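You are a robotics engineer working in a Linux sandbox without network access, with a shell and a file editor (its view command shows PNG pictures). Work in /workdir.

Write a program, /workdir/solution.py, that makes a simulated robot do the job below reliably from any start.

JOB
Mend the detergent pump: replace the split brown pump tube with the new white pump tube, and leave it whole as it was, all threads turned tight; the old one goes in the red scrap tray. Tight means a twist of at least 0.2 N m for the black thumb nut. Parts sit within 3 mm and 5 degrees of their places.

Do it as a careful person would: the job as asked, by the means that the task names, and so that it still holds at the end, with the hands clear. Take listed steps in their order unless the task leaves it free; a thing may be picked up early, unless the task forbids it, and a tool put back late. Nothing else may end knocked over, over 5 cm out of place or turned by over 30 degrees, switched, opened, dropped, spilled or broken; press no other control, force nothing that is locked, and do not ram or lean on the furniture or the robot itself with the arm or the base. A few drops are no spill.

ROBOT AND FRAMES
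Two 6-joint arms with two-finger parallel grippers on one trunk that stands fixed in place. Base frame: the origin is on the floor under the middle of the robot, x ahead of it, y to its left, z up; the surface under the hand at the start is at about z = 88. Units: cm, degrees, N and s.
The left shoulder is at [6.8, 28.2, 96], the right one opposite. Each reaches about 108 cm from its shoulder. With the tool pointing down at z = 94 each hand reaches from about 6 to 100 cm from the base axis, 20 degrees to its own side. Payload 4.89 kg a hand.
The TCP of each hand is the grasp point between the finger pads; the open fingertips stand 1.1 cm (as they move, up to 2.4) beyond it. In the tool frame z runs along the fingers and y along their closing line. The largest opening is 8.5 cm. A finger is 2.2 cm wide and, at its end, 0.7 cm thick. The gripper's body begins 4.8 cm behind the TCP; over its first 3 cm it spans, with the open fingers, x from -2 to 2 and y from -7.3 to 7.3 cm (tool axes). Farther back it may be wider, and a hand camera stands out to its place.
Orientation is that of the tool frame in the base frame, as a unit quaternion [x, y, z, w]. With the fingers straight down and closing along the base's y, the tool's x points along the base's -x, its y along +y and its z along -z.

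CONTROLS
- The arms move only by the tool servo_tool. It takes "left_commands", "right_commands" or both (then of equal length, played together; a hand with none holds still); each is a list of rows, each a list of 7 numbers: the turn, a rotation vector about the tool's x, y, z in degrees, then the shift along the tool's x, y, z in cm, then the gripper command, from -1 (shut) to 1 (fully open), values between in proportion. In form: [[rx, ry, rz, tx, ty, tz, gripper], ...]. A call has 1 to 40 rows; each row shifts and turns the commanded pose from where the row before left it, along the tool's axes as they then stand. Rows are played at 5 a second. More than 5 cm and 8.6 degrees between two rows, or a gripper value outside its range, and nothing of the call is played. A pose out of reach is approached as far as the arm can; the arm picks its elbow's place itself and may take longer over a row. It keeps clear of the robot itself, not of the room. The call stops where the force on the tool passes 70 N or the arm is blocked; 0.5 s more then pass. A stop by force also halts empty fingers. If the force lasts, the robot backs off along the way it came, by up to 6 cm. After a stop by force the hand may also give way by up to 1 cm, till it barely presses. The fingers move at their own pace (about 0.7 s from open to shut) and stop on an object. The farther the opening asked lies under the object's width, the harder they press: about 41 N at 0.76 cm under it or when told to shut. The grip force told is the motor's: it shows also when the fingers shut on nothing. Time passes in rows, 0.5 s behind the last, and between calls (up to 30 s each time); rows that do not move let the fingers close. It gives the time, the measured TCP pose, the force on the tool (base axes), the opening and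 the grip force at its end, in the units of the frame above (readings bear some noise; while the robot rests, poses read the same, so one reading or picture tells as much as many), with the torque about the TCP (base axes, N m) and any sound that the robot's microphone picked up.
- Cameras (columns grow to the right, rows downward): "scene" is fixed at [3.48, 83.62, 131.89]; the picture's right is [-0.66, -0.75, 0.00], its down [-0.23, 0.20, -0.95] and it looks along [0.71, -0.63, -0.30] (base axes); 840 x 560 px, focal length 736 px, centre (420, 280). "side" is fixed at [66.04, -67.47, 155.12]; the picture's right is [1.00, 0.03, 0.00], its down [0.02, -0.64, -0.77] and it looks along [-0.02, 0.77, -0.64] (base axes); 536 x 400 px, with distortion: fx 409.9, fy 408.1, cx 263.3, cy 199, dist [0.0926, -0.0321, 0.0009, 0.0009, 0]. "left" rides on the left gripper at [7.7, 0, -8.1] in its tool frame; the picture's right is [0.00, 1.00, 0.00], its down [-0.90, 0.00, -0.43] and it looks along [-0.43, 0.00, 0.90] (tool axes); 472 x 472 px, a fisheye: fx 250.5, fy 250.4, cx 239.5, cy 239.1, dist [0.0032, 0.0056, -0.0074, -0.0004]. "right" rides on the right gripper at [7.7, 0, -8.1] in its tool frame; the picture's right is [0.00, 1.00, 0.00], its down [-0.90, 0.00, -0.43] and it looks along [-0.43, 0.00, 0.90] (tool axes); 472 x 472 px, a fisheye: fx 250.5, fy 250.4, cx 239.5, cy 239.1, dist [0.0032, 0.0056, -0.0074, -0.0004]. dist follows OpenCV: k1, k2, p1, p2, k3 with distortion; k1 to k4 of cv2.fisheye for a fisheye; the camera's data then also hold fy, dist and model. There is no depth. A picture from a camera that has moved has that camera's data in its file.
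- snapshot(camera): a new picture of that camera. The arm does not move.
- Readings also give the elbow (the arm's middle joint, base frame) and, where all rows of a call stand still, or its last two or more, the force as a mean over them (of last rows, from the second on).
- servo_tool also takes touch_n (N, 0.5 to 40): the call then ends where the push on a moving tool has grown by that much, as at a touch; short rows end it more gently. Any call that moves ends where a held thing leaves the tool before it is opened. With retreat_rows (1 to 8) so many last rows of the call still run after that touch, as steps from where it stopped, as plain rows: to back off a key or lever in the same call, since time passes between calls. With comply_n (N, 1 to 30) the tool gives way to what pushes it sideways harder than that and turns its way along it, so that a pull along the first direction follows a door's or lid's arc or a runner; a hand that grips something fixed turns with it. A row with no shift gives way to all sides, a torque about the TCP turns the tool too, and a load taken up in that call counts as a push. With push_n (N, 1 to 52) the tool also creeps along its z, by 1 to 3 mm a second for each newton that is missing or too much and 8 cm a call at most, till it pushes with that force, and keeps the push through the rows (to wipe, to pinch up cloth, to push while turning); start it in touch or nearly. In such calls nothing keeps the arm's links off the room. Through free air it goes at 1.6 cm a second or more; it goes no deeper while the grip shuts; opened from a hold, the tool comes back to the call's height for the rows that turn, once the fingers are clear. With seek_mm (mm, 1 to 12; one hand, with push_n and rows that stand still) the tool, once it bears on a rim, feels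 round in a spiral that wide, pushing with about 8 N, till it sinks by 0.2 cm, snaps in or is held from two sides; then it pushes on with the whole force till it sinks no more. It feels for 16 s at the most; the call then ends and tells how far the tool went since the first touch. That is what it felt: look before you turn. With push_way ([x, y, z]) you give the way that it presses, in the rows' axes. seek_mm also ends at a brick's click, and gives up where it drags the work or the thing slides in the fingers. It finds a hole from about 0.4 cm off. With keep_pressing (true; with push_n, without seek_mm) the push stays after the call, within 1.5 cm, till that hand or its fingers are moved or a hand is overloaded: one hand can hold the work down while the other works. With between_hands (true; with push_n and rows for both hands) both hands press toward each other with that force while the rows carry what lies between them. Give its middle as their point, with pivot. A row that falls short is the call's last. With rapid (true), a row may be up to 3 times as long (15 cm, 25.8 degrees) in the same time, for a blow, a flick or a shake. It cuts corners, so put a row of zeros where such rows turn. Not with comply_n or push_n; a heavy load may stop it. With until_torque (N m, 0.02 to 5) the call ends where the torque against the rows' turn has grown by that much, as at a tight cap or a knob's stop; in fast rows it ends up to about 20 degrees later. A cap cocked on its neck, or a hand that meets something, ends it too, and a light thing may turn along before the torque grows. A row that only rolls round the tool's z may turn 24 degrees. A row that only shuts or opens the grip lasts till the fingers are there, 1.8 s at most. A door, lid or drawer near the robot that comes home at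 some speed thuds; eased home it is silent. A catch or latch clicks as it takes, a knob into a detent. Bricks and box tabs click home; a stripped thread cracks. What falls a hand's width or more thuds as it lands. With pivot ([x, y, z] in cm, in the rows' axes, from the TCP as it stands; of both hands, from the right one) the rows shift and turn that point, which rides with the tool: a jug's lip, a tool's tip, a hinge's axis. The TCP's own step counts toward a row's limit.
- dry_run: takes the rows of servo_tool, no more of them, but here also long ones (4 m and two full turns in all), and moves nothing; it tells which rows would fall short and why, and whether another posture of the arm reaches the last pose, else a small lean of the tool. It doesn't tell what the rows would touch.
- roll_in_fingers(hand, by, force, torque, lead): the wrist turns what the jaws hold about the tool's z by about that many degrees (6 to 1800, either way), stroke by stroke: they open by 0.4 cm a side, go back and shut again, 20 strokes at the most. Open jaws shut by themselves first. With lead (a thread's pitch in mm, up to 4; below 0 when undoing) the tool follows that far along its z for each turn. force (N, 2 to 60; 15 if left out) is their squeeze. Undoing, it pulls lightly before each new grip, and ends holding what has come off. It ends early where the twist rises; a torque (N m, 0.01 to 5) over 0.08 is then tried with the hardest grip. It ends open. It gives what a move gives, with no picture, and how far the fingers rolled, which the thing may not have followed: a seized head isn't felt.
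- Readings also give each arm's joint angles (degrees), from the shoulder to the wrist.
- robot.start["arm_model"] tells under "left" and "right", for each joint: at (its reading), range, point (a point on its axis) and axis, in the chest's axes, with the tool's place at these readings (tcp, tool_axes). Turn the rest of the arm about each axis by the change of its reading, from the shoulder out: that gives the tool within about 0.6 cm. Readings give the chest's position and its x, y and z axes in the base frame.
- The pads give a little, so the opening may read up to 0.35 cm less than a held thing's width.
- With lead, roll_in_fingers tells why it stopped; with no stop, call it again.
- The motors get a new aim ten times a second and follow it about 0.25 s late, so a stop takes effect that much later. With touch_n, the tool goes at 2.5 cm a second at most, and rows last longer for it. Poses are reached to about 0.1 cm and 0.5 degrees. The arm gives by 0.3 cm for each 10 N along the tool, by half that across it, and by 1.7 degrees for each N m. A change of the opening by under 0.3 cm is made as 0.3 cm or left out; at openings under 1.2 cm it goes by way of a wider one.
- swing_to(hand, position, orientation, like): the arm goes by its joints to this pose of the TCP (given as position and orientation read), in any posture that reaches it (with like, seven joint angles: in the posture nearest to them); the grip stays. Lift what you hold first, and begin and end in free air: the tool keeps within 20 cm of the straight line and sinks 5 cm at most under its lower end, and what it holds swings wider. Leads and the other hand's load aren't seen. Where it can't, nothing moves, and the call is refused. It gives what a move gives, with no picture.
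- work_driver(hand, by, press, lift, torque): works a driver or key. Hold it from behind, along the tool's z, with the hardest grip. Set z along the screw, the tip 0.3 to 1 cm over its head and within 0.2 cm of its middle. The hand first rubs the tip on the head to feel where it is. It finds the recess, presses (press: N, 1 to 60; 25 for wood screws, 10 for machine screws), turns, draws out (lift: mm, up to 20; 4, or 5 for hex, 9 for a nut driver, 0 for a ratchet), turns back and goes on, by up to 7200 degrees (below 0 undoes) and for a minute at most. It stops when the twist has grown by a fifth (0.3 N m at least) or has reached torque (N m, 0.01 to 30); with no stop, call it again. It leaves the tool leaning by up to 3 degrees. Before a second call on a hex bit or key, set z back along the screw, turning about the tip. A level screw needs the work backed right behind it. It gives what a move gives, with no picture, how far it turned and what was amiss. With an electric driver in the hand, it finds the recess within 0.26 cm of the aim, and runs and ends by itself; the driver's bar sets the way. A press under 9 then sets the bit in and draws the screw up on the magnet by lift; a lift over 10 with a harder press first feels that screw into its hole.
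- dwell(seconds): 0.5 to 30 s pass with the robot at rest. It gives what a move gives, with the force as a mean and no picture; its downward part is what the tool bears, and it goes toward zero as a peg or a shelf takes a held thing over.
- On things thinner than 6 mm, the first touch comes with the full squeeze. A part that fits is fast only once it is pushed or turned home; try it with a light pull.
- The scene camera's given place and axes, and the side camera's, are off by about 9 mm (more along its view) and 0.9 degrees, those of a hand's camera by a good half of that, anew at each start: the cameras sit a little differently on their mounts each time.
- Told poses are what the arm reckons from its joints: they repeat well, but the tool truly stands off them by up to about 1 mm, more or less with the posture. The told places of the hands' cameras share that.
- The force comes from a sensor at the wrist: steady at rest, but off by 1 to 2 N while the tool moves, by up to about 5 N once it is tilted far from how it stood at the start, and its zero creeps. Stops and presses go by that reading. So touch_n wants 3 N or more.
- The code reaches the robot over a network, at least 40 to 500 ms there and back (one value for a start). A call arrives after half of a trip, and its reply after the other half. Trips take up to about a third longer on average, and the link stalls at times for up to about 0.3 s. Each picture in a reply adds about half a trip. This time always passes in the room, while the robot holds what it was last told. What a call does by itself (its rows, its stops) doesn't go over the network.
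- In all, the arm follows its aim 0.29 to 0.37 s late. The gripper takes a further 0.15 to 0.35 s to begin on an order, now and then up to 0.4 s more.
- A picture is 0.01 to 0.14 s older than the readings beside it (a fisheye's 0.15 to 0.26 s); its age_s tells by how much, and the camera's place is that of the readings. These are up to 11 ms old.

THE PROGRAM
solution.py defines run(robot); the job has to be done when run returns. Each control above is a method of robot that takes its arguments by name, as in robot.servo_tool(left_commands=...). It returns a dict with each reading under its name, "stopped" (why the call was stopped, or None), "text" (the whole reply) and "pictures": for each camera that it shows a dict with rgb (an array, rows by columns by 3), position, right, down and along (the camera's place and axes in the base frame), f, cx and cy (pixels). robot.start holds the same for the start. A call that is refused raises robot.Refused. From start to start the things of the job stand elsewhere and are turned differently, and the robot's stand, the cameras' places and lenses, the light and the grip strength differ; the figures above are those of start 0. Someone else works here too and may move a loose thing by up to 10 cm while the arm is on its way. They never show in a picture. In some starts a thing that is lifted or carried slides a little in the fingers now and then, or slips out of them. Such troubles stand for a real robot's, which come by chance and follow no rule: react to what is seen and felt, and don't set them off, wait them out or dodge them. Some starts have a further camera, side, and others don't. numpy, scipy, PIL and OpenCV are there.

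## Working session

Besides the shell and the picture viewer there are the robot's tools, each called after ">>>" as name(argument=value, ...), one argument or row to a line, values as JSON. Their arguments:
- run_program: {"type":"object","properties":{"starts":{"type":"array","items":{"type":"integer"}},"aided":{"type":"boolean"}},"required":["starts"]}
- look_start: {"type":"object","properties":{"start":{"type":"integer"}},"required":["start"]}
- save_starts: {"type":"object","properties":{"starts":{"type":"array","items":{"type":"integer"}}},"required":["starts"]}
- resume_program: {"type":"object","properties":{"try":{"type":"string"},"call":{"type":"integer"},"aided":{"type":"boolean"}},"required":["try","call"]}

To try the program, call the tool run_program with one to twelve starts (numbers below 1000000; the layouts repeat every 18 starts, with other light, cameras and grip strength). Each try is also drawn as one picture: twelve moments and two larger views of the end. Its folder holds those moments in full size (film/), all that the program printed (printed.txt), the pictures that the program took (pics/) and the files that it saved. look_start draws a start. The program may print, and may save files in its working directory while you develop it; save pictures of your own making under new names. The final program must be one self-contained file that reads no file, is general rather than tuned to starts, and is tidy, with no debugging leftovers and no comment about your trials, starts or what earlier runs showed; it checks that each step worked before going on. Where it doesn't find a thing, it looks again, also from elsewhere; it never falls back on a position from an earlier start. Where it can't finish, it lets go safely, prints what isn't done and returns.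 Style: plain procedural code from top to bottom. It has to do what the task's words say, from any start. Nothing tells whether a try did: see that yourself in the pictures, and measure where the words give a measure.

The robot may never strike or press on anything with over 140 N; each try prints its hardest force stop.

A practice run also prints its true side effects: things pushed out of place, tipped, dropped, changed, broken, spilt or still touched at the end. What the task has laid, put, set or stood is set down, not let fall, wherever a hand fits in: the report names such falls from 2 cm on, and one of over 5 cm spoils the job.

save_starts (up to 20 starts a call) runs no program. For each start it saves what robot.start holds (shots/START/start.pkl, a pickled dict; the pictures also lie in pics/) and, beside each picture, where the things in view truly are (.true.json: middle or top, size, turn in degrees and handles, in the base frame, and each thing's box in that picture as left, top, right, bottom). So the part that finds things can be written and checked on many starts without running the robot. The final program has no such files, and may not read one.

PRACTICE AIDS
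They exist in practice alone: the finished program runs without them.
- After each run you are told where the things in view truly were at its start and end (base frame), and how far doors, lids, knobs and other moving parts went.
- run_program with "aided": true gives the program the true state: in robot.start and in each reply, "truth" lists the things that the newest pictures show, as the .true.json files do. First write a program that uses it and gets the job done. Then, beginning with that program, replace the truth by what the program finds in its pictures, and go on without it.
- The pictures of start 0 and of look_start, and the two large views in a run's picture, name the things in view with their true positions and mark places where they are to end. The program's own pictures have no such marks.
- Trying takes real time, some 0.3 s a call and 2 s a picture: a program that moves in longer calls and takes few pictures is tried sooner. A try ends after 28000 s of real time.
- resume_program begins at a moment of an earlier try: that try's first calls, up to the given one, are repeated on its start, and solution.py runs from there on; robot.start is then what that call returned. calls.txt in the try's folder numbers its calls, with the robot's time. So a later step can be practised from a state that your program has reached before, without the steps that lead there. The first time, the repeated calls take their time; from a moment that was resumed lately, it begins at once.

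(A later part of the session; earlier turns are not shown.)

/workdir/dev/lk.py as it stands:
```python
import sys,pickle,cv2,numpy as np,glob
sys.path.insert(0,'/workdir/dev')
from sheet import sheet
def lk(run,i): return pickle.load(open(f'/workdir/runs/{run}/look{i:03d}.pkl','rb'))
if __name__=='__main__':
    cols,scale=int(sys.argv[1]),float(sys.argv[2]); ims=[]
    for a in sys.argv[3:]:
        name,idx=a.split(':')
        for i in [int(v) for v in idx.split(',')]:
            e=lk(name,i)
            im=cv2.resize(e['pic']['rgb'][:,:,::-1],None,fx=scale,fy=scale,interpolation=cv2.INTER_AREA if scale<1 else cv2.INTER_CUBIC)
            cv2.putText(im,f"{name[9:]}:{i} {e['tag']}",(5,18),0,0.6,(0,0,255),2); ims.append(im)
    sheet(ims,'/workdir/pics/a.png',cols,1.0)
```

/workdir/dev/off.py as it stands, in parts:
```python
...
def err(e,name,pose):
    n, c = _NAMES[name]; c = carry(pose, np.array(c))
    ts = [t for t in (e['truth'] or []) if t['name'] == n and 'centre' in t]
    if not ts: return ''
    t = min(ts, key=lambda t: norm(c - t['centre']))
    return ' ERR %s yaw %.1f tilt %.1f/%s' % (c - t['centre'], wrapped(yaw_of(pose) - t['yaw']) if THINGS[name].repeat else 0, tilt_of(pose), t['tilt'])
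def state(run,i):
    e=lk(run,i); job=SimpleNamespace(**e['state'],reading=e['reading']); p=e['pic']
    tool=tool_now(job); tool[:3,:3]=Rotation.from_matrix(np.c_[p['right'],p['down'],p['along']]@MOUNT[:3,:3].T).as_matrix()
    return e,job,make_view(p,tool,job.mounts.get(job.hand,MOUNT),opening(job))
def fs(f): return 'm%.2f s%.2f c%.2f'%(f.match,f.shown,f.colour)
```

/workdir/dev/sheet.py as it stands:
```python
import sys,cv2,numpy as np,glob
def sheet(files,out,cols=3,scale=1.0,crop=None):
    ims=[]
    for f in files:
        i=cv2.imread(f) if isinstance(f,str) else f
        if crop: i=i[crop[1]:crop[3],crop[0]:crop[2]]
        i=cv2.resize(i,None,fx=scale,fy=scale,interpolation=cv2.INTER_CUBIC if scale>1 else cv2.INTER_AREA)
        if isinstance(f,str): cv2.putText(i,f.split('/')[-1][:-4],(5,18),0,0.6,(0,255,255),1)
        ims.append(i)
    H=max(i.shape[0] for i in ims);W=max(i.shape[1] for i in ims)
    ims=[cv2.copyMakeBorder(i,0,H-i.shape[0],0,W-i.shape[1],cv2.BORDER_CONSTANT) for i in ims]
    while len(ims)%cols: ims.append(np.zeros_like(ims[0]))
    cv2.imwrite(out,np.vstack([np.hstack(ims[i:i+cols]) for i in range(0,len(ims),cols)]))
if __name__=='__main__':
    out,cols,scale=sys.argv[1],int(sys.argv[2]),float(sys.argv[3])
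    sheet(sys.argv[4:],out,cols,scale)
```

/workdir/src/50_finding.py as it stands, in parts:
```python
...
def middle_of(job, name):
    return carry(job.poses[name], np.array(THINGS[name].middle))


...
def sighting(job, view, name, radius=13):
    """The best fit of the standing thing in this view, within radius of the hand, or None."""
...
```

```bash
    regions = cv2.connectedComponents(bare, connectivity=4)[1]
    largest = np.bincount(regions[bare > 0], minlength=1).argmax()
    return 0.5 * cv2.distanceTransform(bare * (regions == largest), cv2.DIST_L2, 5)


def survey(job):
    """Find the pump, the new tube and the tray, and map where the counter is bare."""
    seen = {'pump': [], 'new tube': [], 'tray': []}
    for x in (62, 48, 72):
        for hand in ('right', 'left'):
            use(job, hand)
            job.bare = np.maximum(job.bare, bare_counter(look(job)))
            for y in (38, 14):
                view = look_from(job, x, y * SIDES[hand])
                job.bare = np.maximum(job.bare, bare_counter(view))
                for name, fits in seen.items():
                    fits.extend(filter(None, [sighting(job, view, name, 28)]))
        if all(seen.values()):
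            job.poses = {name: on_counter(max(fits, key=merit).pose) for name, fits in seen.items()}
            return
    raise Trouble('not found: ' + ', '.join(name for name, fits in seen.items() if not fits))


def calibrate(job, name):
    """Learn how the camera sits on this hand by seeing a standing thing from several sides."""
    for _ in range(3):
        views, poses = [], []
        for ahead, aside, wrist, pitch in ((-8, 5, 0, -10), (-8, -5, 0, -10), (0, 0, -120, 0), (0, 0, 0, 0), (0, 0, 120, 0)):
            middle = middle_of(job, name)
            over = level((*middle[:2], COUNTER + 13), bearing(job.hand, middle))
            travel(job, over @ tool_at((ahead, aside, 0), wrist, pitch))
            view = look(job)
            if sighted(job, view, name, 18):
                views.append(view)
                poses.append(job.poses[name])
        if len(views) < 4:
            find(job, name)
            continue
        mount, pose, misfit = true_mount(views, poses, scene_of(job, name))
        if misfit < 0.25:
            job.mounts[job.hand], job.poses[name] = mount, pose
            return
    raise Trouble(f"the {job.hand} camera's views of the {name} don't agree")


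EOF
cat > src/60_handling.py <<'EOF'
# ---------------------------------------------------------------- taking and putting parts

PITCH = 0.1
TURNS = 6
STROKE = 320
TIGHT = 0.35
SPARE = 1.6


def handy(job, name, pose):
    """A round part may as well be turned to suit the wrist."""
    return pose if THINGS[name].repeat else level(pose[:3, 3], bearing(job.hand, pose[:3, 3]))


def pose_of(job, name):
    return handy(job, name, job.poses['pump'] @ job.mounted[name] if name in job.mounted else job.poses[name])


def seat_of(job, name, above=0):
    return handy(job, name, job.poses['pump'] @ raised(THINGS[name].seat, above))


def grip_of(job, name):
    """The tool's pose for taking the part, the way round that the wrist can also bring to the part's seat."""
    poses = [pose_of(job, name)] + [seat_of(job, name)] * (name != 'old tube')
    grips = [[pose @ tool_at(THINGS[name].grip, yaw) for pose in poses] for yaw in (0, 180)]
    return min(grips, key=lambda tools: max(abs(wrist_angle(job.hand, tool)) for tool in tools))[0]


def shut_on(job, width):
    set_opening(job, 0)
    if abs(opening(job) - width) > 0.4:
        set_opening(job, width + SPARE)
        raise Lost


def take(job, tool, width):
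    """Come down to this pose from above and shut the fingers on something of this width."""
    set_opening(job, width + SPARE)
    move(job, at_height(tool, job.aim[2, 3]))
    if touches(job, tool, gently=False) and not near(job.aim, tool, 0.4, 3):
        raise Lost
    shut_on(job, width)


def grasp(job, name):
    close_in(job, 'pump' if name in job.mounted else name, lambda: grip_of(job, name))
    take(job, grip_of(job, name), THINGS[name].width)


def stroke(job, name, way, **options):
    """Take the nut anew and turn it through the wrist's range, way 1 down its thread, -1 up. Tells how far."""
    set_opening(job, THINGS[name].width + 1.2)
    roll(job, wrist_angle(job.hand, job.aim) - way * STROKE / 2)
    shut_on(job, THINGS[name].width)
    roll(job, way * STROKE, PITCH, **options)
    return STROKE / 2 - way * wrist_angle(job.hand, job.aim)


def unscrew(job, name):
    """Turn the gripped nut up its thread till a light pull lifts it off."""
    turned = 360 * (job.mounted[name] - THINGS[name].seat)[2, 3] / PITCH
    for _ in range(14):
        turned += stroke(job, name, -1)
        if turned > 360 * TURNS:
            start = job.aim
            if not touches(job, raised(start, 0.6)):
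                return
            move(job, start)
    raise Trouble(f"the {name} doesn't come off")


def lift(job, name):
    """Lift the gripped part, slowly at first."""
    job.held = name
    job.poses.pop(name, None)
    job.mounted.pop(name, None)
    move(job, raised(job.aim, min(2, aloft(job, job.aim)[2, 3] - job.aim[2, 3])), 0.3)
    rise(job)


def pick(job, name):
    grasp(job, name)
    job.hold = inv(grip_of(job, name)) @ pose_of(job, name)
    if 'nut' in name and name in job.mounted:
        unscrew(job, name)
    lift(job, name)


def back_off(job):
    """Let go, lift the hand off and open it wide."""
    job.held = None
    set_opening(job, opening(job) + SPARE)
    rise(job)
    set_opening(job, 8.5)


def gap_to(job, goal):
    return (inv(goal) @ tool_now(job) @ job.hold)[2, 3]


def lower(job, goal, way):
    """Lower the held part toward the goal through these (y, z) points of the goal's frame, till it bears."""
    tools = [goal @ frame((0, y, z)) @ inv(job.hold) for y, z in way]
    move(job, at_height(tools[0], job.aim[2, 3]))
    for number, tool in enumerate(tools):
        if touches(job, tool, gently=number > 0) and job.aim[2, 3] > tool[2, 3] + 0.25:
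            break


def lying_at(job, middle, wrist=0):
    """The pose of the held part when it lies at this place."""
    yaw = bearing(job.hand, middle) + wrist + yaw_of(DOWN @ job.hold)
    return level(middle, yaw) @ inv(frame(THINGS[job.held].middle))


def set_down(job, goal):
    """Put the held part down by touch and look at it. Gives that view, or None if something is in the way."""
    name = job.held
    lower(job, goal, [(0, 1.2), (0, -0.7)])
    if abs(gap_to(job, goal)) > 0.35:
        look(job)
        if abs(gap_to(job, goal)) > 0.45:
            rise(job)
            return None
    job.poses[name] = goal
    back_off(job)
    view = look(job)
    if not sighted(job, view, name) or apart(job.poses[name], goal) > 1.5:
        raise Lost
    return view


def free_spot(job, room, hands, close_to):
    """The place on the bare counter, with this much room and in these hands' reach, that is nearest to close_to."""
    free = job.bare >= room
    for hand in hands:
        free &= ceiling(hand, np.moveaxis(PLOT, 2, 0)) > COUNTER + 27
    for other in job.poses:
        free &= norm((PLOT - middle_of(job, other))[..., :2], axis=2) >= room + THINGS[other].room
    if not free.any():
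        raise Trouble('there is no room on the counter')
    spots = PLOT[free]
    return spots[(norm(spots - close_to, axis=1) + 0.3 * spots[:, 0]).argmin()]


def park(job, name, wrist=0):
    """Put the held part aside on the counter. Tells whether it lies there."""
    spot = free_spot(job, THINGS[name].room, SIDES if name == 'old tube' else [job.hand], middle_of(job, 'pump'))
    travel(job, lying_at(job, spot, wrist) @ inv(job.hold))
    look(job)
    if set_down(job, lying_at(job, spot, wrist)):
        return True
    job.bare = np.minimum(job.bare, norm(PLOT - spot, axis=2))
    return False


def scrap(job, name):
    """Put the held part in the tray. Tells whether it lies there."""
    def goal():
        return lying_at(job, (*job.poses['tray'][:2, 3], COUNTER + 0.4))
    close_in(job, 'tray', lambda: goal() @ inv(job.hold))
    view = set_down(job, goal())
    return bool(view) and sighted(job, view, 'tray') and norm(middle_of(job, name) - middle_of(job, 'tray')) < 2.5


def check_seat(job, name):
    """Make sure by a look that the part is where it belongs."""
    view, seat = close_in(job, 'pump', lambda: grip_of(job, name)), seat_of(job, name)
    others = [(thing, pose) for thing, pose in surroundings(job, name) if thing not in (THINGS[name], THINGS['cover'])]
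    found = fit([view], scene_of(job, name), seat, (0.1, 0.1, 0.1, 2, 2, 3), others=others)
    if found.match < 0.5 or not near(found.pose, seat, 0.3, 5):
        raise Lost


def tighten(job, name):
    """Screw down a nut that stands on its thread. It has to get tight, and not before its last turns."""
    grasp(job, name)
    turned = 0
    while turned + STROKE < 360 * TURNS - 100:
        by = stroke(job, name, 1, until_torque=0.2)
        turned += by
        if by < STROKE - 10:
            break
    for _ in range(4):
        job.reading = job.robot.roll_in_fingers(hand=job.hand, by=900, force=40, torque=TIGHT, lead=10 * PITCH)
        turned += job.reading['fingers rolled']
        tight = 'torque asked for' in job.reading['text']
        if tight:
            break
    job.aim, job.mounted[name] = tool_now(job), THINGS[name].seat
    back_off(job)
    if not tight or turned < 360 * (TURNS - 1.5):
        raise Lost


def mount(job, name):
    """Put the held part in its place on the pump. Tells whether it sits there."""
    part, above = THINGS[name], TURNS * PITCH * ('nut' in name)
    if abs(wrist_angle(job.hand, seat_of(job, name) @ inv(job.hold))) > 170:
        park(job, name, 90)
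        return False
    close_in(job, 'pump', lambda: seat_of(job, name, above) @ inv(job.hold))
    goal = seat_of(job, name, above)
    lower(job, goal, part.way_in)
    if gap_to(job, goal) > 0.35:
        play(job, [[0, 0, 0, 0, 0, 0, job.grip]] * 5, push_n=7, seek_mm=5)
    if abs(gap_to(job, goal)) > 0.35:
        rise(job)
        return False
    job.mounted[name] = raised(part.seat, above)
    back_off(job)
    if above:
        tighten(job, name)
    check_seat(job, name)
    return True


EOF
cat > src/65_astray.py <<'EOF'
# ---------------------------------------------------------------- parts that have gone astray

def righting(hold):
    """The tool's turn in which a part that is held like this is as upright as can be, with the camera kept up."""
    return tool_at((0, 0, 0), 0, np.clip(np.degrees(np.arctan2(hold[0, 2], -hold[2, 2])), -15, 60))


def hand_fits(job, tool, hand, scene):
    """Tells whether the arm reaches the pose and these points of the hand can come down to it."""
    points = carry(tool, hand)
    return (abs(wrist_angle(job.hand, tool)) < 170 and lowest(job, aloft(job, tool)) > COUNTER + 9.5
            and all(clearance(points + (0, 0, up), scene) > 0 for up in (0, 0.8, 1.6, 3)))


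def best_pinch(job, name):
    """The tool's pose and the opening to take a part as it lies, so that it can be set down as upright as can be."""
    part, pose, options = THINGS[name], job.poses[name], []
    for point, axis, width in part.pinches:
        x, y, z = pose[:3, :3] @ axis
        if abs(z) > 0.45:
            continue
        square = tool_at(carry(pose, point), np.degrees(np.arctan2(-x, y))) @ frame(turn=(-np.degrees(np.arcsin(z)), 0, 0))
        for pitch, aside, deep in job.chance.uniform((-30, -0.8, 0.5), (30, 0.8, 1.6), (150, 3)):
            tool = square @ frame(turn=(0, pitch, 0)) @ frame((aside, 0, deep - gripper_end(width / 2, width)))
            hold = inv(tool) @ pose
            cost = tilt_of(righting(hold) @ hold) + 0.3 * tilt_of(tool @ DOWN) + 10 * (abs(aside) - deep) + width
            options.append((cost, tool, hold, width))
    scene = surroundings(job, name) + [(part, pose)]
    hands = {width: np.r_[hand_points(width + 0.3), hand_points(min(width + SPARE, 8.5))] for _, _, width in part.pinches}
    for _, tool, hold, width in sorted(options, key=lambda option: option[0]):
        fall = carry(righting(hold) @ hold, part.points)[:, 2].min() - carry(righting(hold), hands[width])[:, 2].min()
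        leans_out = wrist_of(tool)[0] > max(tool[0, 3], job.poses['pump'][0, 3]) + 3
        if fall < 0.6 and not leans_out and hand_fits(job, tool, hands[width], scene):
            return tool, width
    raise Trouble(f"the {name} lies where it can't be gripped")


def lay_aside(job):
    """Set the held part down by touch, well away from everything and as upright as can be."""
    spot = free_spot(job, THINGS[job.held].room + 2, [job.hand], (44, 40 * SIDES[job.hand], COUNTER))
    tools = [level(spot, bearing(job.hand, spot) + wrist) @ righting(job.hold) for wrist in (0, 45, -45)]
    tools = [raised(tool, COUNTER - lowest(job, tool)) for tool in tools]
    tool = max(tools, key=lambda tool: min(3, clearance(carry(raised(tool, 3), hand_points(8.5)), surroundings(job, job.held)) // 1))
    travel(job, tool)
    if not touches(job, raised(tool, 1.5), gently=False):
        touches(job, raised(tool, -1.5))
    job.poses[job.held] = tool_now(job) @ job.hold
    back_off(job)


def retrieve(job, name):
    """Find the part anew. Tells whether it can be taken in the usual way; if not, it is moved and set more upright."""
    part = THINGS[name]
    if name in job.mounted:
        job.poses[name] = job.poses['pump'] @ job.mounted.pop(name)
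    rise(job)
    set_opening(job, 8.5)
    trace(job, name)
    pose = job.poses[name]
    x, y, above = (inv(seat_of(job, name)) @ pose)[:3, 3]
    if np.hypot(x, y) < 0.3 and abs(above) < 0.9 and tilt_of(pose) < 12 and 'nut' in name:
        job.mounted[name] = raised(part.seat, np.clip(above, 0, TURNS * PITCH))
        del job.poses[name]
        return True
    if off_counter(name, pose) < 1.3 and tilt_of(pose) < 12:
        if hand_fits(job, grip_of(job, name), hand_points(part.width + SPARE), surroundings(job, name)):
            return True
    tool, width = best_pinch(job, name)
    travel(job, raised(tool, 3.5))
    take(job, tool, width)
    job.hold = inv(tool) @ pose
    lift(job, name)
    lay_aside(job)
    return False


def shift(job, name, put, lost=False):
    """Take the part and put it, anew whenever it slips out or doesn't end where it should."""
    for _ in range(16):
        try:
            lost = lost and not retrieve(job, name)
            if not lost:
                if not job.held:
                    pick(job, name)
                if put(job, name):
                    job.to_do.pop(0)
                    return
        except Lost:
            lost = True
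    raise Trouble(f"the {name} doesn't get to its place")


EOF
cat > src/70_job.py <<'EOF'
# ---------------------------------------------------------------- the job

TAKEN_OFF = ('first nut', 'second nut', 'cover', 'rotor', 'old tube')
PUT_ON = ('new tube', 'rotor', 'cover', 'first nut', 'second nut')


def best_hand(job, *names):
    return max(SIDES, key=lambda hand: min(ceiling(hand, middle_of(job, name)) for name in names))


def mend(job):
    survey(job)
    worker = best_hand(job, 'pump', 'new tube')
    use(job, worker)
    calibrate(job, 'pump')
    for name in TAKEN_OFF:
        shift(job, name, park)

    use(job, best_hand(job, 'tray', 'old tube'))
    if job.hand not in job.mounts:
        calibrate(job, 'old tube')
    shift(job, 'old tube', scrap)

    use(job, worker)
    for name in PUT_ON:
        shift(job, name, mount, lost=name == 'new tube')


def let_go(job):
    """Put down what the hand still holds and take the hand away."""
    try:
        if job.held:
            lay_aside(job)
    except Lost:
        pass
    back_off(job)
    rest(job)


def run(robot):
    job = SimpleNamespace(robot=robot, reading=robot.start, hand='left', grip=1.0, held=None, hold=None, mounts={}, poses={},
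                          mounted={name: THINGS[name].seat for name in TAKEN_OFF}, bare=np.zeros(PLOT.shape[:2]),
                          chance=np.random.default_rng(0),
                          to_do=[f'take off the {name}' for name in TAKEN_OFF] + ['put the old tube in the tray']
                          + [f'put on the {name}' for name in PUT_ON])
    job.aim = tool_now(job)
    try:
        mend(job)
    except (Trouble, robot.Refused) as trouble:
        print(f'Stopped because {trouble}.')
    try:
        let_go(job)
    except (Trouble, robot.Refused) as trouble:
        print(f'The hand is not clear because {trouble}.')
    print('Not done: ' + ', '.join(job.to_do) + '.' if job.to_do else 'The pump is mended.')
EOF
dev/mk.sh; for r in 017_start0 017_start5 018_start4 018_start23; do ls runs/$r/look*.pkl | wc -l; done; ls runs/016_start1 | head -20; nproc; free -g | head -2
```

```text
1183 solution.py
70
42
80
70
calls.txt
film
film.png
log.pkl
pics
printed.txt
solution.py
2
               total        used        free      shared  buff/cache   available
Mem:               3           0           3           0           0           3
```

```bash
cd /workdir; cat > dev/r1.py <<'EOF'
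import sys; sys.path.insert(0,'/workdir/dev')
from off import *
import off
run=sys.argv[1]; lo,hi=int(sys.argv[2]),int(sys.argv[3])
for i in range(lo,hi):
    try: e,job,view=state(run,i)
    except FileNotFoundError: break
    job.chance=None
    if not job.poses:
        names,rad=['pump','new tube','tray'],28
    else:
        names,rad=[n for n in job.poses if norm(middle_of(job,n)[:2]-view.tool[:2,3])<11],13
    for n in names:
        t=time.time(); f=sighting(job,view,n,rad)
        if f or job.poses: print(i,job.hand[0],'cal' if job.hand in job.mounts else 'unc',job.held or '-',n,(fs(f)+err(e,n,f.pose)) if f else 'NONE','%.1fs'%(time.time()-t))
EOF
(python dev/r1.py 017_start0 0 70 > /tmp/a.txt 2>&1 &  python dev/r1.py 018_start23 0 45 > /tmp/b.txt 2>&1; wait); cat /tmp/a.txt | sed 's/  */ /g'; echo; cat /tmp/b.txt | sed 's/  */ /g' | grep -v " pump "
```

```text
0 r unc - tray m0.66 s0.69 c1.00 ERR [-2.96 1.17 1.6 ] yaw -179.6 tilt 1.1/0 2.0s
1 r unc - tray m0.94 s0.85 c1.00 ERR [ 0.54 1.1 -1.08] yaw -179.8 tilt 1.8/0 1.9s
2 r unc - tray m0.91 s0.89 c0.92 ERR [ 0.8 0.26 -0.91] yaw -179.0 tilt 2.7/0 1.7s
3 l unc - new tube m0.88 s1.00 c1.00 ERR [ 0.52 0.31 -0.16] yaw -0.4 tilt 0.5/0 2.2s
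4 l unc - pump m0.75 s1.00 c1.00 ERR [ 0.49 0.51 -0.68] yaw -0.4 tilt 0.8/0 4.6s
4 l unc - new tube m0.84 s1.00 c1.00 ERR [ 0.44 0.62 -0.18] yaw -1.4 tilt 0.9/0 2.4s
5 l unc - pump m0.79 s0.91 c1.00 ERR [ 0.8 0.28 -0.35] yaw -0.5 tilt 0.5/0 4.5s
5 l unc - new tube m0.70 s1.00 c1.00 ERR [ 0.89 0.41 -0.06] yaw -1.0 tilt 0.9/0 2.2s
5 l unc - tray m0.78 s0.46 c1.00 ERR [-0.37 5.85 2.12] yaw 93.7 tilt 3.2/0 1.8s
6 l unc - pump m0.80 s0.78 c1.00 ERR [ 0.77 0.27 -0.27] yaw -0.1 tilt 0.8/0 2.9s
7 l unc - pump m0.77 s0.80 c1.00 ERR [ 0.79 0.27 -0.14] yaw -0.2 tilt 0.7/0 2.7s
8 l unc - pump m0.88 s0.94 c0.62 ERR [-0.21 -0.86 -0.31] yaw -0.1 tilt 0.9/0 2.8s
9 l unc - pump m0.78 s0.92 c0.81 ERR [ 0.74 0.28 -0.31] yaw -0.3 tilt 0.6/0 3.0s
10 l unc - pump m0.85 s0.95 c1.00 ERR [-0.74 0.55 -0.29] yaw -0.4 tilt 0.7/0 3.3s
11 l cal - pump m0.81 s0.98 c0.62 ERR [-0.04 -0. 0.02] yaw -0.0 tilt 0.1/0 2.5s
13 l cal - first nut m0.98 s1.00 c1.00 ERR [-0.03 0.04 0.05] yaw 0.0 tilt 0.0/0 0.2s
14 l cal - pump m0.81 s0.96 c1.00 ERR [-0.08 -0.02 -0.02] yaw -0.0 tilt 0.1/0 2.3s
15 l cal second nut first nut m0.98 s1.00 c0.00 ERR [-0.04 0.08 0.05] yaw 0.0 tilt 0.0/0 0.2s
16 l cal - first nut m0.96 s1.00 c0.00 ERR [-0.03 0.05 0.05] yaw 0.0 tilt 0.0/0 0.2s
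16 l cal - second nut m0.98 s1.00 c1.00 ERR [-0.03 0.01 0.04] yaw 0.0 tilt 0.0/0 0.2s
17 l cal - pump m0.83 s0.98 c0.67 ERR [-0.08 -0.02 -0. ] yaw 0.5 tilt 0.3/0 2.2s
19 l cal - cover m0.81 s1.00 c1.00 ERR [-0.07 0.04 0. ] yaw 179.9 tilt 0.0/0 0.5s
20 l cal - pump m0.90 s0.98 c0.67 ERR [-0.07 -0.07 0.05] yaw 0.5 tilt 0.2/0 1.8s
21 l cal rotor second nut m0.94 s1.00 c0.80 ERR [-0. -0.01 0.05] yaw 0.0 tilt 0.0/0 0.2s
22 l cal - second nut m0.96 s1.00 c0.50 ERR [ 0.01 -0.01 0.05] yaw 0.0 tilt 0.0/0 0.2s
22 l cal - rotor m0.93 s1.00 c1.00 ERR [-0.11 -0.03 0.01] yaw -179.9 tilt 0.0/0 0.3s
23 l cal - pump m0.92 s0.94 c0.75 ERR [-0.06 -0.05 0.05] yaw 0.4 tilt 0.1/0 1.4s
25 l cal - old tube m0.93 s1.00 c1.00 ERR [-0.05 0.05 0.03] yaw -0.0 tilt 0.0/0 0.5s
26 r unc - old tube m0.86 s1.00 c1.00 ERR [-0.23 0.49 -0.32] yaw 0.4 tilt 0.2/0 0.7s
27 r unc - old tube m0.93 s1.00 c0.67 ERR [-0.27 0.53 -0.36] yaw 0.3 tilt 0.3/0 0.8s
28 r unc - first nut m0.91 s1.00 c1.00 ERR [ 0.48 0.16 -0.22] yaw 0.0 tilt 0.6/0 0.2s
28 r unc - second nut m0.83 s0.82 c1.00 ERR [ 0.6 0.06 -0.34] yaw 0.0 tilt 0.3/0 0.2s
28 r unc - old tube m0.88 s1.00 c1.00 ERR [ 0.5 0.21 -0.16] yaw -0.3 tilt 0.8/0 0.7s
29 r unc - first nut m0.96 s1.00 c0.80 ERR [-0.21 0.53 -0.45] yaw 0.0 tilt 0.1/0 0.2s
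29 r unc - second nut m0.93 s1.00 c0.74 ERR [ 0.01 0.7 -0.78] yaw 0.0 tilt 0.3/0 0.2s
29 r unc - old tube m0.87 s1.00 c1.00 ERR [-0.36 0.43 -0.27] yaw 0.4 tilt 0.6/0 0.8s
30 r unc - first nut m0.86 s1.00 c0.00 ERR [-0.21 -0.43 -0.28] yaw 0.0 tilt 0.1/0 0.2s
30 r unc - old tube m0.84 s1.00 c1.00 ERR [-0.17 -0.43 -0.18] yaw 0.6 tilt 0.8/0 0.7s
31 r cal - old tube m0.87 s1.00 c1.00 ERR [-0.05 -0.02 0.03] yaw 0.4 tilt 0.0/0 0.4s
32 r cal old tube tray m0.81 s0.87 c0.92 ERR [ 0.06 -0.06 0.06] yaw -179.4 tilt 0.1/0 0.6s
33 r cal old tube tray m0.89 s0.88 c0.91 ERR [ 0.05 -0.06 0.04] yaw 0.7 tilt 0.1/0 0.6s
34 r cal - tray m0.92 s0.99 c0.86 ERR [ 0.05 -0.08 0.07] yaw -179.4 tilt 0.1/0 0.4s
34 r cal - old tube m0.70 s1.00 c1.00 ERR [ 0.04 -0.05 0.13] yaw 0.0 tilt 0.2/0 0.4s
35 l cal - new tube NONE 0.5s
36 l cal new tube pump m0.89 s0.83 c0.71 ERR [-0.08 -0.05 0.03] yaw 0.4 tilt 0.1/0 1.0s
37 l cal - pump m0.92 s0.93 c0.75 ERR [-0.05 -0.04 0.01] yaw 0.4 tilt 0.1/0 1.3s
38 l cal - pump m0.92 s0.93 c0.75 ERR [-0.05 -0.04 0.01] yaw 0.4 tilt 0.1/0 1.0s
39 l cal - second nut m0.94 s1.00 c0.70 ERR [0.02 0.02 0.05] yaw 0.0 tilt 0.0/0 0.2s
39 l cal - rotor m0.93 s1.00 c1.00 ERR [-0.09 0.01 0.01] yaw -179.7 tilt 0.0/0 0.3s
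40 l cal rotor pump m0.92 s0.79 c0.50 ERR [-0.05 -0.04 0.01] yaw 0.4 tilt 0.2/0 1.2s
41 l cal - pump m0.88 s0.98 c0.67 ERR [-0. -0.01 0.03] yaw 0.3 tilt 0.1/0 1.4s
42 l cal - pump m0.89 s0.98 c0.67 ERR [-0. -0.01 0.03] yaw 0.3 tilt 0.1/0 1.4s
43 l cal - cover m0.79 s1.00 c1.00 ERR [-0.08 0.02 0.04] yaw 179.9 tilt 0.0/0 0.3s
44 l cal cover pump m0.64 s0.92 c0.50 ERR [-0.04 -0.04 0.03] yaw 0.3 tilt 0.1/0 1.4s
45 l cal cover pump m0.69 s0.87 c1.00 ERR [ 0.01 -0.05 -0.04] yaw 0.1 tilt 0.1/0 1.5s
46 l cal cover first nut m1.00 s1.00 c1.00 ERR [-0.05 0.04 0.05] yaw 0.0 tilt 0.0/0 0.2s
46 l cal cover second nut m0.68 s1.00 c0.34 ERR [-0.05 -0.03 0.05] yaw 0.0 tilt 0.0/0 0.2s
48 l cal cover pump m0.60 s0.92 c0.50 ERR [-0.03 -0.01 0.04] yaw 0.3 tilt 0.1/0 1.4s
49 l cal cover pump m0.70 s0.87 c1.00 ERR [ 0.03 -0.04 -0.03] yaw 0.2 tilt 0.1/0 1.4s
50 l cal cover first nut m1.00 s1.00 c1.00 ERR [-0.05 0.03 0.05] yaw 0.0 tilt 0.0/0 0.2s
50 l cal cover second nut m0.70 s1.00 c0.40 ERR [-0.03 -0.05 0.05] yaw 0.0 tilt 0.0/0 0.2s
52 l cal cover pump m0.58 s0.92 c0.50 ERR [-0.03 -0.02 0.03] yaw 0.3 tilt 0.1/0 1.5s
53 l cal cover pump m0.69 s0.86 c1.00 ERR [ 0.04 -0.04 -0.04] yaw 0.1 tilt 0.1/0 1.4s
54 l cal cover first nut m1.00 s1.00 c1.00 ERR [-0.05 0.02 0.05] yaw 0.0 tilt 0.0/0 0.2s
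54 l cal cover second nut m0.75 s1.00 c0.30 ERR [-0.03 -0.04 0.05] yaw 0.0 tilt 0.0/0 0.2s
56 l cal cover pump m0.63 s0.92 c0.50 ERR [-0.04 -0.03 0.03] yaw 0.2 tilt 0.1/0 1.5s
57 l cal cover pump m0.69 s0.86 c1.00 ERR [ 0.02 -0.05 -0.04] yaw 0.2 tilt 0.1/0 1.4s
58 l cal cover first nut m1.00 s1.00 c1.00 ERR [-0.07 0.02 0.05] yaw 0.0 tilt 0.0/0 0.2s
58 l cal cover second nut m0.79 s1.00 c0.24 ERR [-0.03 -0.04 0.05] yaw 0.0 tilt 0.0/0 0.2s
60 l cal cover pump m0.62 s0.92 c0.50 ERR [-0.03 -0.03 0.02] yaw 0.3 tilt 0.1/0 1.4s
61 l cal cover pump m0.71 s0.87 c1.00 ERR [ 0.02 -0.05 -0.03] yaw 0.1 tilt 0.0/0 1.4s
62 l cal cover first nut m1.00 s1.00 c1.00 ERR [-0.04 0.02 0.05] yaw 0.0 tilt 0.0/0 0.2s
62 l cal cover second nut m0.77 s1.00 c0.30 ERR [-0.01 -0.03 0.05] yaw 0.0 tilt 0.0/0 0.2s
64 l cal cover pump m0.61 s0.92 c0.50 ERR [-0.05 -0.03 0.01] yaw 0.2 tilt 0.1/0 1.5s
65 l cal cover pump m0.72 s0.86 c1.00 ERR [ 0.03 -0.03 -0.03] yaw 0.1 tilt 0.1/0 1.5s
66 l cal cover first nut m1.00 s1.00 c1.00 ERR [-0.07 0.02 0.05] yaw 0.0 tilt 0.0/0 0.2s
66 l cal cover second nut NONE 0.2s
69 l cal - cover m0.86 s1.00 c1.00 ERR [-0.11 -0.03 0.01] yaw -0.1 tilt 0.0/0 0.3s

0 r unc - tray m0.78 s1.00 c1.00 ERR [ 0.8 -1.65 -1.75] yaw 0.3 tilt 1.5/0 1.9s
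1 r unc - tray m0.88 s1.00 c0.75 ERR [-0.33 -0.62 -0.15] yaw -179.6 tilt 0.7/0 1.8s
2 r unc - tray m0.88 s1.00 c1.00 ERR [ 0.17 -0.77 -0.14] yaw -179.7 tilt 0.3/0 1.7s
3 l unc - new tube m0.87 s1.00 c1.00 ERR [ 0.07 -0.18 -0.59] yaw 0.1 tilt 0.7/0 2.3s
4 l unc - new tube m0.86 s1.00 c1.00 ERR [-0.13 -0.19 -0.17] yaw -0.2 tilt 1.0/0 2.2s
5 l unc - new tube m0.84 s1.00 c1.00 ERR [-0.28 0.01 -0.39] yaw -0.4 tilt 0.5/0 2.2s
13 l cal - first nut m0.98 s1.00 c1.00 ERR [ 0.01 -0.05 0.05] yaw 0.0 tilt 0.0/0 0.3s
15 l cal second nut first nut m0.95 s1.00 c1.00 ERR [ 0.01 -0.06 0.05] yaw 0.0 tilt 0.0/0 0.2s
16 l cal - first nut m0.96 s1.00 c1.00 ERR [ 0.01 -0.05 0.05] yaw 0.0 tilt 0.0/0 0.2s
16 l cal - second nut m0.98 s1.00 c1.00 ERR [0.01 0.02 0.05] yaw 0.0 tilt 0.0/0 0.2s
19 l cal - cover m0.81 s1.00 c1.00 ERR [ 0.01 0.01 -0.01] yaw 0.0 tilt 0.1/0 0.4s
21 l cal rotor second nut m0.93 s1.00 c1.00 ERR [-0.02 0.01 0.05] yaw 0.0 tilt 0.0/0 0.2s
22 l cal - second nut m0.95 s1.00 c1.00 ERR [-0.01 0.02 0.05] yaw 0.0 tilt 0.0/0 0.2s
22 l cal - rotor m0.95 s1.00 c1.00 ERR [-0.01 -0.05 0. ] yaw -0.3 tilt 0.0/0 0.3s
24 l cal old tube second nut NONE 0.2s
25 l cal - second nut m0.91 s1.00 c1.00 ERR [ 0.03 -0.02 0.05] yaw 0.0 tilt 0.0/0 0.3s
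25 l cal - old tube m0.94 s1.00 c1.00 ERR [0.06 0.02 0.01] yaw 0.2 tilt 0.0/0 0.5s
26 l cal - new tube m0.84 s1.00 c1.00 ERR [-0.11 0.06 -0.07] yaw -0.5 tilt 0.9/0 0.5s
27 l cal new tube rotor m0.94 s1.00 c1.00 ERR [ 0.01 -0.05 -0.01] yaw 179.4 tilt 0.0/0 0.4s
28 l cal - rotor m0.87 s1.00 c1.00 ERR [-0.01 -0.04 -0.01] yaw 179.5 tilt 0.0/0 0.3s
28 l cal - new tube m0.89 s1.00 c1.00 ERR [-0.02 0.03 0.03] yaw -0.2 tilt 0.0/0 0.5s
29 l cal - first nut m0.98 s1.00 c1.00 ERR [ 0.01 -0.05 0.05] yaw 0.0 tilt 0.0/0 0.3s
29 l cal - second nut m0.96 s1.00 c0.30 ERR [0.02 0.01 0.05] yaw 0.0 tilt 0.0/0 0.2s
30 l cal - first nut m0.88 s1.00 c1.00 ERR [-0.02 -0.05 0.06] yaw 0.0 tilt 0.0/0 0.2s
30 l cal - second nut m0.96 s1.00 c0.32 ERR [0.02 0.03 0.05] yaw 0.0 tilt 0.0/0 0.2s
31 l cal - first nut m0.98 s1.00 c1.00 ERR [-0.02 -0.04 0.05] yaw 0.0 tilt 0.0/0 0.2s
31 l cal - cover m0.92 s1.00 c1.00 ERR [ 0.02 0.03 -0. ] yaw 0.0 tilt 0.1/0 0.5s
32 l cal first nut second nut m0.96 s1.00 c0.00 ERR [0.03 0.02 0.05] yaw 0.0 tilt 0.0/0 0.2s
33 l cal - second nut m0.95 s1.00 c0.39 ERR [0.01 0.02 0.05] yaw 0.0 tilt 0.0/0 0.2s
33 l cal - first nut m0.98 s1.00 c1.00 ERR [-0. -0.06 0.05] yaw 0.0 tilt 0.0/0 0.2s
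34 l cal - second nut m0.91 s1.00 c1.00 ERR [-0.01 0.03 0.05] yaw 0.0 tilt 0.0/0 0.3s
34 l cal - rotor m0.93 s1.00 c1.00 ERR [-0.01 -0.04 0. ] yaw -0.1 tilt 0.0/0 0.3s
35 l cal rotor second nut m0.95 s1.00 c1.00 ERR [0.01 0. 0.05] yaw 0.0 tilt 0.0/0 0.2s
36 l cal - second nut m0.89 s1.00 c1.00 ERR [0.01 0.01 0.05] yaw 0.0 tilt 0.0/0 0.2s
36 l cal - rotor m0.95 s1.00 c1.00 ERR [-0.04 -0.05 -0. ] yaw -179.7 tilt 0.0/0 0.3s
37 l cal - cover m0.80 s1.00 c1.00 ERR [ 0.01 0.01 -0.02] yaw 0.1 tilt 0.0/0 0.4s
39 l cal - cover m0.79 s1.00 c1.00 ERR [-0.06 0.03 0. ] yaw 0.1 tilt 0.1/0 0.4s
40 l cal - new tube m0.88 s1.00 c1.00 ERR [-0. 0.04 0.01] yaw -0.1 tilt 0.0/0 0.4s
40 l cal - rotor m0.88 s1.00 c1.00 ERR [-0.06 -0.02 -0. ] yaw -0.0 tilt 0.0/0 0.3s
41 l cal new tube rotor m0.88 s1.00 c1.00 ERR [-0.06 -0.06 -0. ] yaw 0.1 tilt 0.0/0 0.3s
42 l cal - rotor m0.86 s1.00 c1.00 ERR [-0.04 -0.03 -0. ] yaw -0.0 tilt 0.0/0 0.3s
42 l cal - new tube m0.89 s1.00 c1.00 ERR [ 0.02 -0.02 0.01] yaw 0.3 tilt 0.0/0 0.4s
43 l cal - second nut m0.93 s1.00 c1.00 ERR [0.02 0.02 0.04] yaw 0.0 tilt 0.0/0 0.2s
43 l cal - old tube m0.93 s1.00 c0.93 ERR [ 0.04 0.05 -0. ] yaw 0.1 tilt 0.0/0 0.4s
43 l cal - first nut m0.96 s1.00 c1.00 ERR [ 0. -0.08 0.05] yaw 0.0 tilt 0.0/0 0.2s
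43 l cal - rotor m0.88 s1.00 c1.00 ERR [-0.02 -0.04 -0.01] yaw -179.5 tilt 0.0/0 0.4s
44 l cal second nut old tube m0.93 s1.00 c0.89 ERR [ 0.02 0.04 -0. ] yaw 0.2 tilt 0.0/0 0.4s
44 l cal second nut first nut m0.95 s1.00 c1.00 ERR [-0.01 -0.08 0.05] yaw 0.0 tilt 0.0/0 0.2s
44 l cal second nut rotor m0.85 s1.00 c1.00 ERR [-0.04 -0.06 -0.01] yaw 0.6 tilt 0.0/0 0.3s
```

```bash
cd /workdir; python - <<'EOF'
import sys; sys.path.insert(0,'dev')
from lk import lk
for i in (16,34,35):
    for t in lk('017_start0',i)['truth']: print(i,{k:v for k,v in t.items() if k not in('box','handles')})
EOF
```

```text
16 {'name': 'detergent pump', 'centre': [68.1, 15.9, 92.5], 'size': [13.2, 15.6, 9.0], 'yaw': -89.0, 'tilt': 0, 'foot_top_z': [88.0, 97.0]}
16 {'name': 'new white pump tube', 'centre': [64.7, 39.8, 90.5], 'size': [8.0, 9.6, 3.4], 'yaw': 101.0, 'tilt': 0, 'foot_top_z': [88.8, 92.2]}
16 {'name': 'pump rotor', 'centre': [70.3, 15.9, 94.8], 'size': [6.6, 1.9, 3.2], 'yaw': -89.0, 'tilt': 0, 'foot_top_z': [93.2, 96.4]}
16 {'name': 'clear pump cover', 'centre': [70.3, 15.9, 96.3], 'size': [12.8, 9.2, 2.2], 'yaw': -89.0, 'tilt': 0, 'foot_top_z': [95.2, 97.4]}
16 {'name': 'black thumb nut', 'centre': [51.0, 8.5, 88.7], 'size': [2.7, 2.7, 1.5], 'yaw': 160.0, 'tilt': 0, 'foot_top_z': [88.0, 89.5]}
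16 {'name': 'black thumb nut', 'centre': [49.5, 16.0, 88.7], 'size': [2.7, 2.7, 1.5], 'yaw': -167.0, 'tilt': 0, 'foot_top_z': [88.0, 89.5]}
16 {'name': 'split brown pump tube', 'centre': [69.0, 15.9, 94.9], 'size': [8.0, 9.6, 3.4], 'yaw': -89.0, 'tilt': 0, 'foot_top_z': [93.2, 96.6]}
16 {'name': 'red scrap tray', 'top': [72.9, -19.1, 88.4], 'size': [13.8, 15.8], 'yaw': -120.0}
16 {'name': 'spoon drawer', 'centre': [49.6, -10.0, 73.7], 'moves': 'slides', 'axis': [-1.0, 0.0, 0.0], 'now': 0.0, 'shut_open': [0.0, 36.8]}
16 {'name': 'spares board', 'centre': [71.7, 35.9, 88.4], 'size': [13.0, 15.0, 0.8], 'yaw': -119.0, 'tilt': 0, 'foot_top_z': [88.0, 88.8]}
16 {'name': 'hardness meter', 'centre': [64.7, -52.3, 88.9], 'size': [20.5, 3.4, 1.8], 'yaw': -93.0, 'tilt': 0, 'foot_top_z': [88.0, 89.8]}
16 {'name': 'red scrap tray', 'centre': [72.9, -19.1, 89.4], 'size': [15.0, 17.0, 2.8], 'yaw': -120.0, 'tilt': 0, 'foot_top_z': [88.0, 90.8]}
16 {'name': 'hardness meter power button', 'centre': [64.3, -60.4, 90.2], 'moves': 'slides', 'axis': [0.0, 0.0, -1.0], 'now': -0.0, 'shut_open': [0.0, 0.4]}
16 {'name': 'fork drawer', 'centre': [49.6, 39.3, 73.7], 'moves': 'slides', 'axis': [-1.0, 0.0, 0.0], 'now': 0.0, 'shut_open': [0.0, 36.8]}
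16 {'name': 'coffee cup', 'centre': [91.8, 10.3, 91.3], 'size': [11.2, 8.4, 6.6], 'yaw': -148.0, 'tilt': 0, 'foot_top_z': [88.0, 94.6]}
16 {'name': 'probe thermometer', 'centre': [72.7, -52.3, 88.9], 'size': [20.5, 3.4, 1.8], 'yaw': -86.0, 'tilt': 0, 'foot_top_z': [88.0, 89.8]}
34 {'name': 'detergent pump', 'centre': [68.1, 15.9, 92.5], 'size': [13.2, 15.6, 9.0], 'yaw': -89.0, 'tilt': 0, 'foot_top_z': [88.0, 97.0]}
34 {'name': 'new white pump tube', 'centre': [64.7, 39.8, 90.5], 'size': [8.0, 9.6, 3.4], 'yaw': 101.0, 'tilt': 0, 'foot_top_z': [88.8, 92.2]}
34 {'name': 'pump rotor', 'centre': [55.6, 1.6, 89.6], 'size': [6.6, 1.9, 3.2], 'yaw': -28.0, 'tilt': 0, 'foot_top_z': [88.0, 91.2]}
34 {'name': 'clear pump cover', 'centre': [49.0, 29.4, 89.1], 'size': [12.8, 9.2, 2.2], 'yaw': 1.0, 'tilt': 0, 'foot_top_z': [88.0, 90.2]}
34 {'name': 'black thumb nut', 'centre': [51.0, 8.5, 88.7], 'size': [2.7, 2.7, 1.5], 'yaw': 160.0, 'tilt': 0, 'foot_top_z': [88.0, 89.5]}
34 {'name': 'black thumb nut', 'centre': [49.5, 16.0, 88.7], 'size': [2.7, 2.7, 1.5], 'yaw': -167.0, 'tilt': 0, 'foot_top_z': [88.0, 89.5]}
34 {'name': 'split brown pump tube', 'centre': [72.9, -18.4, 90.1], 'size': [8.0, 9.6, 3.4], 'yaw': 8.0, 'tilt': 0, 'foot_top_z': [88.4, 91.8]}
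34 {'name': 'red scrap tray', 'top': [72.9, -19.1, 88.4], 'size': [13.8, 15.8], 'yaw': -120.0}
34 {'name': 'red scrap tray', 'centre': [72.9, -19.1, 89.4], 'size': [15.0, 17.0, 2.8], 'yaw': -120.0, 'tilt': 0, 'foot_top_z': [88.0, 90.8]}
34 {'name': 'beaker', 'centre': [85.0, -41.0, 93.5], 'size': [9.0, 9.0, 11.0], 'yaw': -90.0, 'tilt': 0, 'foot_top_z': [88.0, 99.0]}
34 {'name': 'small shallow steel pan', 'centre': [96.0, -25.0, 91.2], 'size': [15.6, 14.2, 6.5], 'yaw': -90.0, 'tilt': 0, 'foot_top_z': [88.0, 94.5]}
34 {'name': 'soup bowl', 'centre': [97.5, -4.5, 90.7], 'size': [16.0, 16.0, 5.5], 'yaw': 64.0, 'tilt': 0, 'foot_top_z': [88.0, 93.5]}
34 {'name': 'spray bottle', 'centre': [102.0, -41.0, 101.5], 'size': [11.1, 5.8, 27.0], 'yaw': 110.0, 'tilt': 0, 'foot_top_z': [88.0, 115.0]}
34 {'name': 'highball glass', 'centre': [88.0, -54.0, 95.2], 'size': [6.4, 6.4, 14.5], 'yaw': -90.0, 'tilt': 0, 'foot_top_z': [88.0, 102.5]}
34 {'name': 'probe thermometer', 'centre': [72.7, -52.3, 88.9], 'size': [20.5, 3.4, 1.8], 'yaw': -86.0, 'tilt': 0, 'foot_top_z': [88.0, 89.8]}
34 {'name': 'hardness meter', 'centre': [64.7, -52.3, 88.9], 'size': [20.5, 3.4, 1.8], 'yaw': -93.0, 'tilt': 0, 'foot_top_z': [88.0, 89.8]}
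35 {'name': 'detergent pump', 'centre': [68.1, 15.9, 92.5], 'size': [13.2, 15.6, 9.0], 'yaw': -89.0, 'tilt': 0, 'foot_top_z': [88.0, 97.0]}
35 {'name': 'new white pump tube', 'centre': [64.7, 39.8, 90.5], 'size': [8.0, 9.6, 3.4], 'yaw': 101.0, 'tilt': 0, 'foot_top_z': [88.8, 92.2]}
35 {'name': 'pump rotor', 'centre': [55.6, 1.6, 89.6], 'size': [6.6, 1.9, 3.2], 'yaw': -28.0, 'tilt': 0, 'foot_top_z': [88.0, 91.2]}
35 {'name': 'clear pump cover', 'centre': [49.0, 29.4, 89.1], 'size': [12.8, 9.2, 2.2], 'yaw': 1.0, 'tilt': 0, 'foot_top_z': [88.0, 90.2]}
35 {'name': 'black thumb nut', 'centre': [51.0, 8.5, 88.7], 'size': [2.7, 2.7, 1.5], 'yaw': 160.0, 'tilt': 0, 'foot_top_z': [88.0, 89.5]}
35 {'name': 'black thumb nut', 'centre': [49.5, 16.0, 88.7], 'size': [2.7, 2.7, 1.5], 'yaw': -167.0, 'tilt': 0, 'foot_top_z': [88.0, 89.5]}
35 {'name': 'split brown pump tube', 'centre': [72.9, -18.4, 90.1], 'size': [8.0, 9.6, 3.4], 'yaw': 8.0, 'tilt': 0, 'foot_top_z': [88.4, 91.8]}
35 {'name': 'red scrap tray', 'top': [72.9, -19.1, 88.4], 'size': [13.8, 15.8], 'yaw': -120.0}
35 {'name': 'spares board', 'centre': [71.7, 35.9, 88.4], 'size': [13.0, 15.0, 0.8], 'yaw': -119.0, 'tilt': 0, 'foot_top_z': [88.0, 88.8]}
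35 {'name': 'detergent pump leaflet', 'centre': [97.0, 44.2, 101.3], 'size': [42.0, 19.3, 26.5], 'yaw': -93.0, 'tilt': 0, 'foot_top_z': [88.0, 114.5]}
35 {'name': 'fork drawer', 'centre': [49.6, 39.3, 73.7], 'moves': 'slides', 'axis': [-1.0, 0.0, 0.0], 'now': 0.0, 'shut_open': [0.0, 36.8]}
35 {'name': 'hardness meter', 'centre': [64.7, -52.3, 88.9], 'size': [20.5, 3.4, 1.8], 'yaw': -93.0, 'tilt': 0, 'foot_top_z': [88.0, 89.8]}
35 {'name': 'hardness meter power button', 'centre': [64.3, -60.4, 90.2], 'moves': 'slides', 'axis': [0.0, 0.0, -1.0], 'now': -0.0, 'shut_open': [0.0, 0.4]}
35 {'name': 'coffee cup', 'centre': [91.8, 10.3, 91.3], 'size': [11.2, 8.4, 6.6], 'yaw': -148.0, 'tilt': 0, 'foot_top_z': [88.0, 94.6]}
35 {'name': 'probe thermometer', 'centre': [72.7, -52.3, 88.9], 'size': [20.5, 3.4, 1.8], 'yaw': -86.0, 'tilt': 0, 'foot_top_z': [88.0, 89.8]}
```

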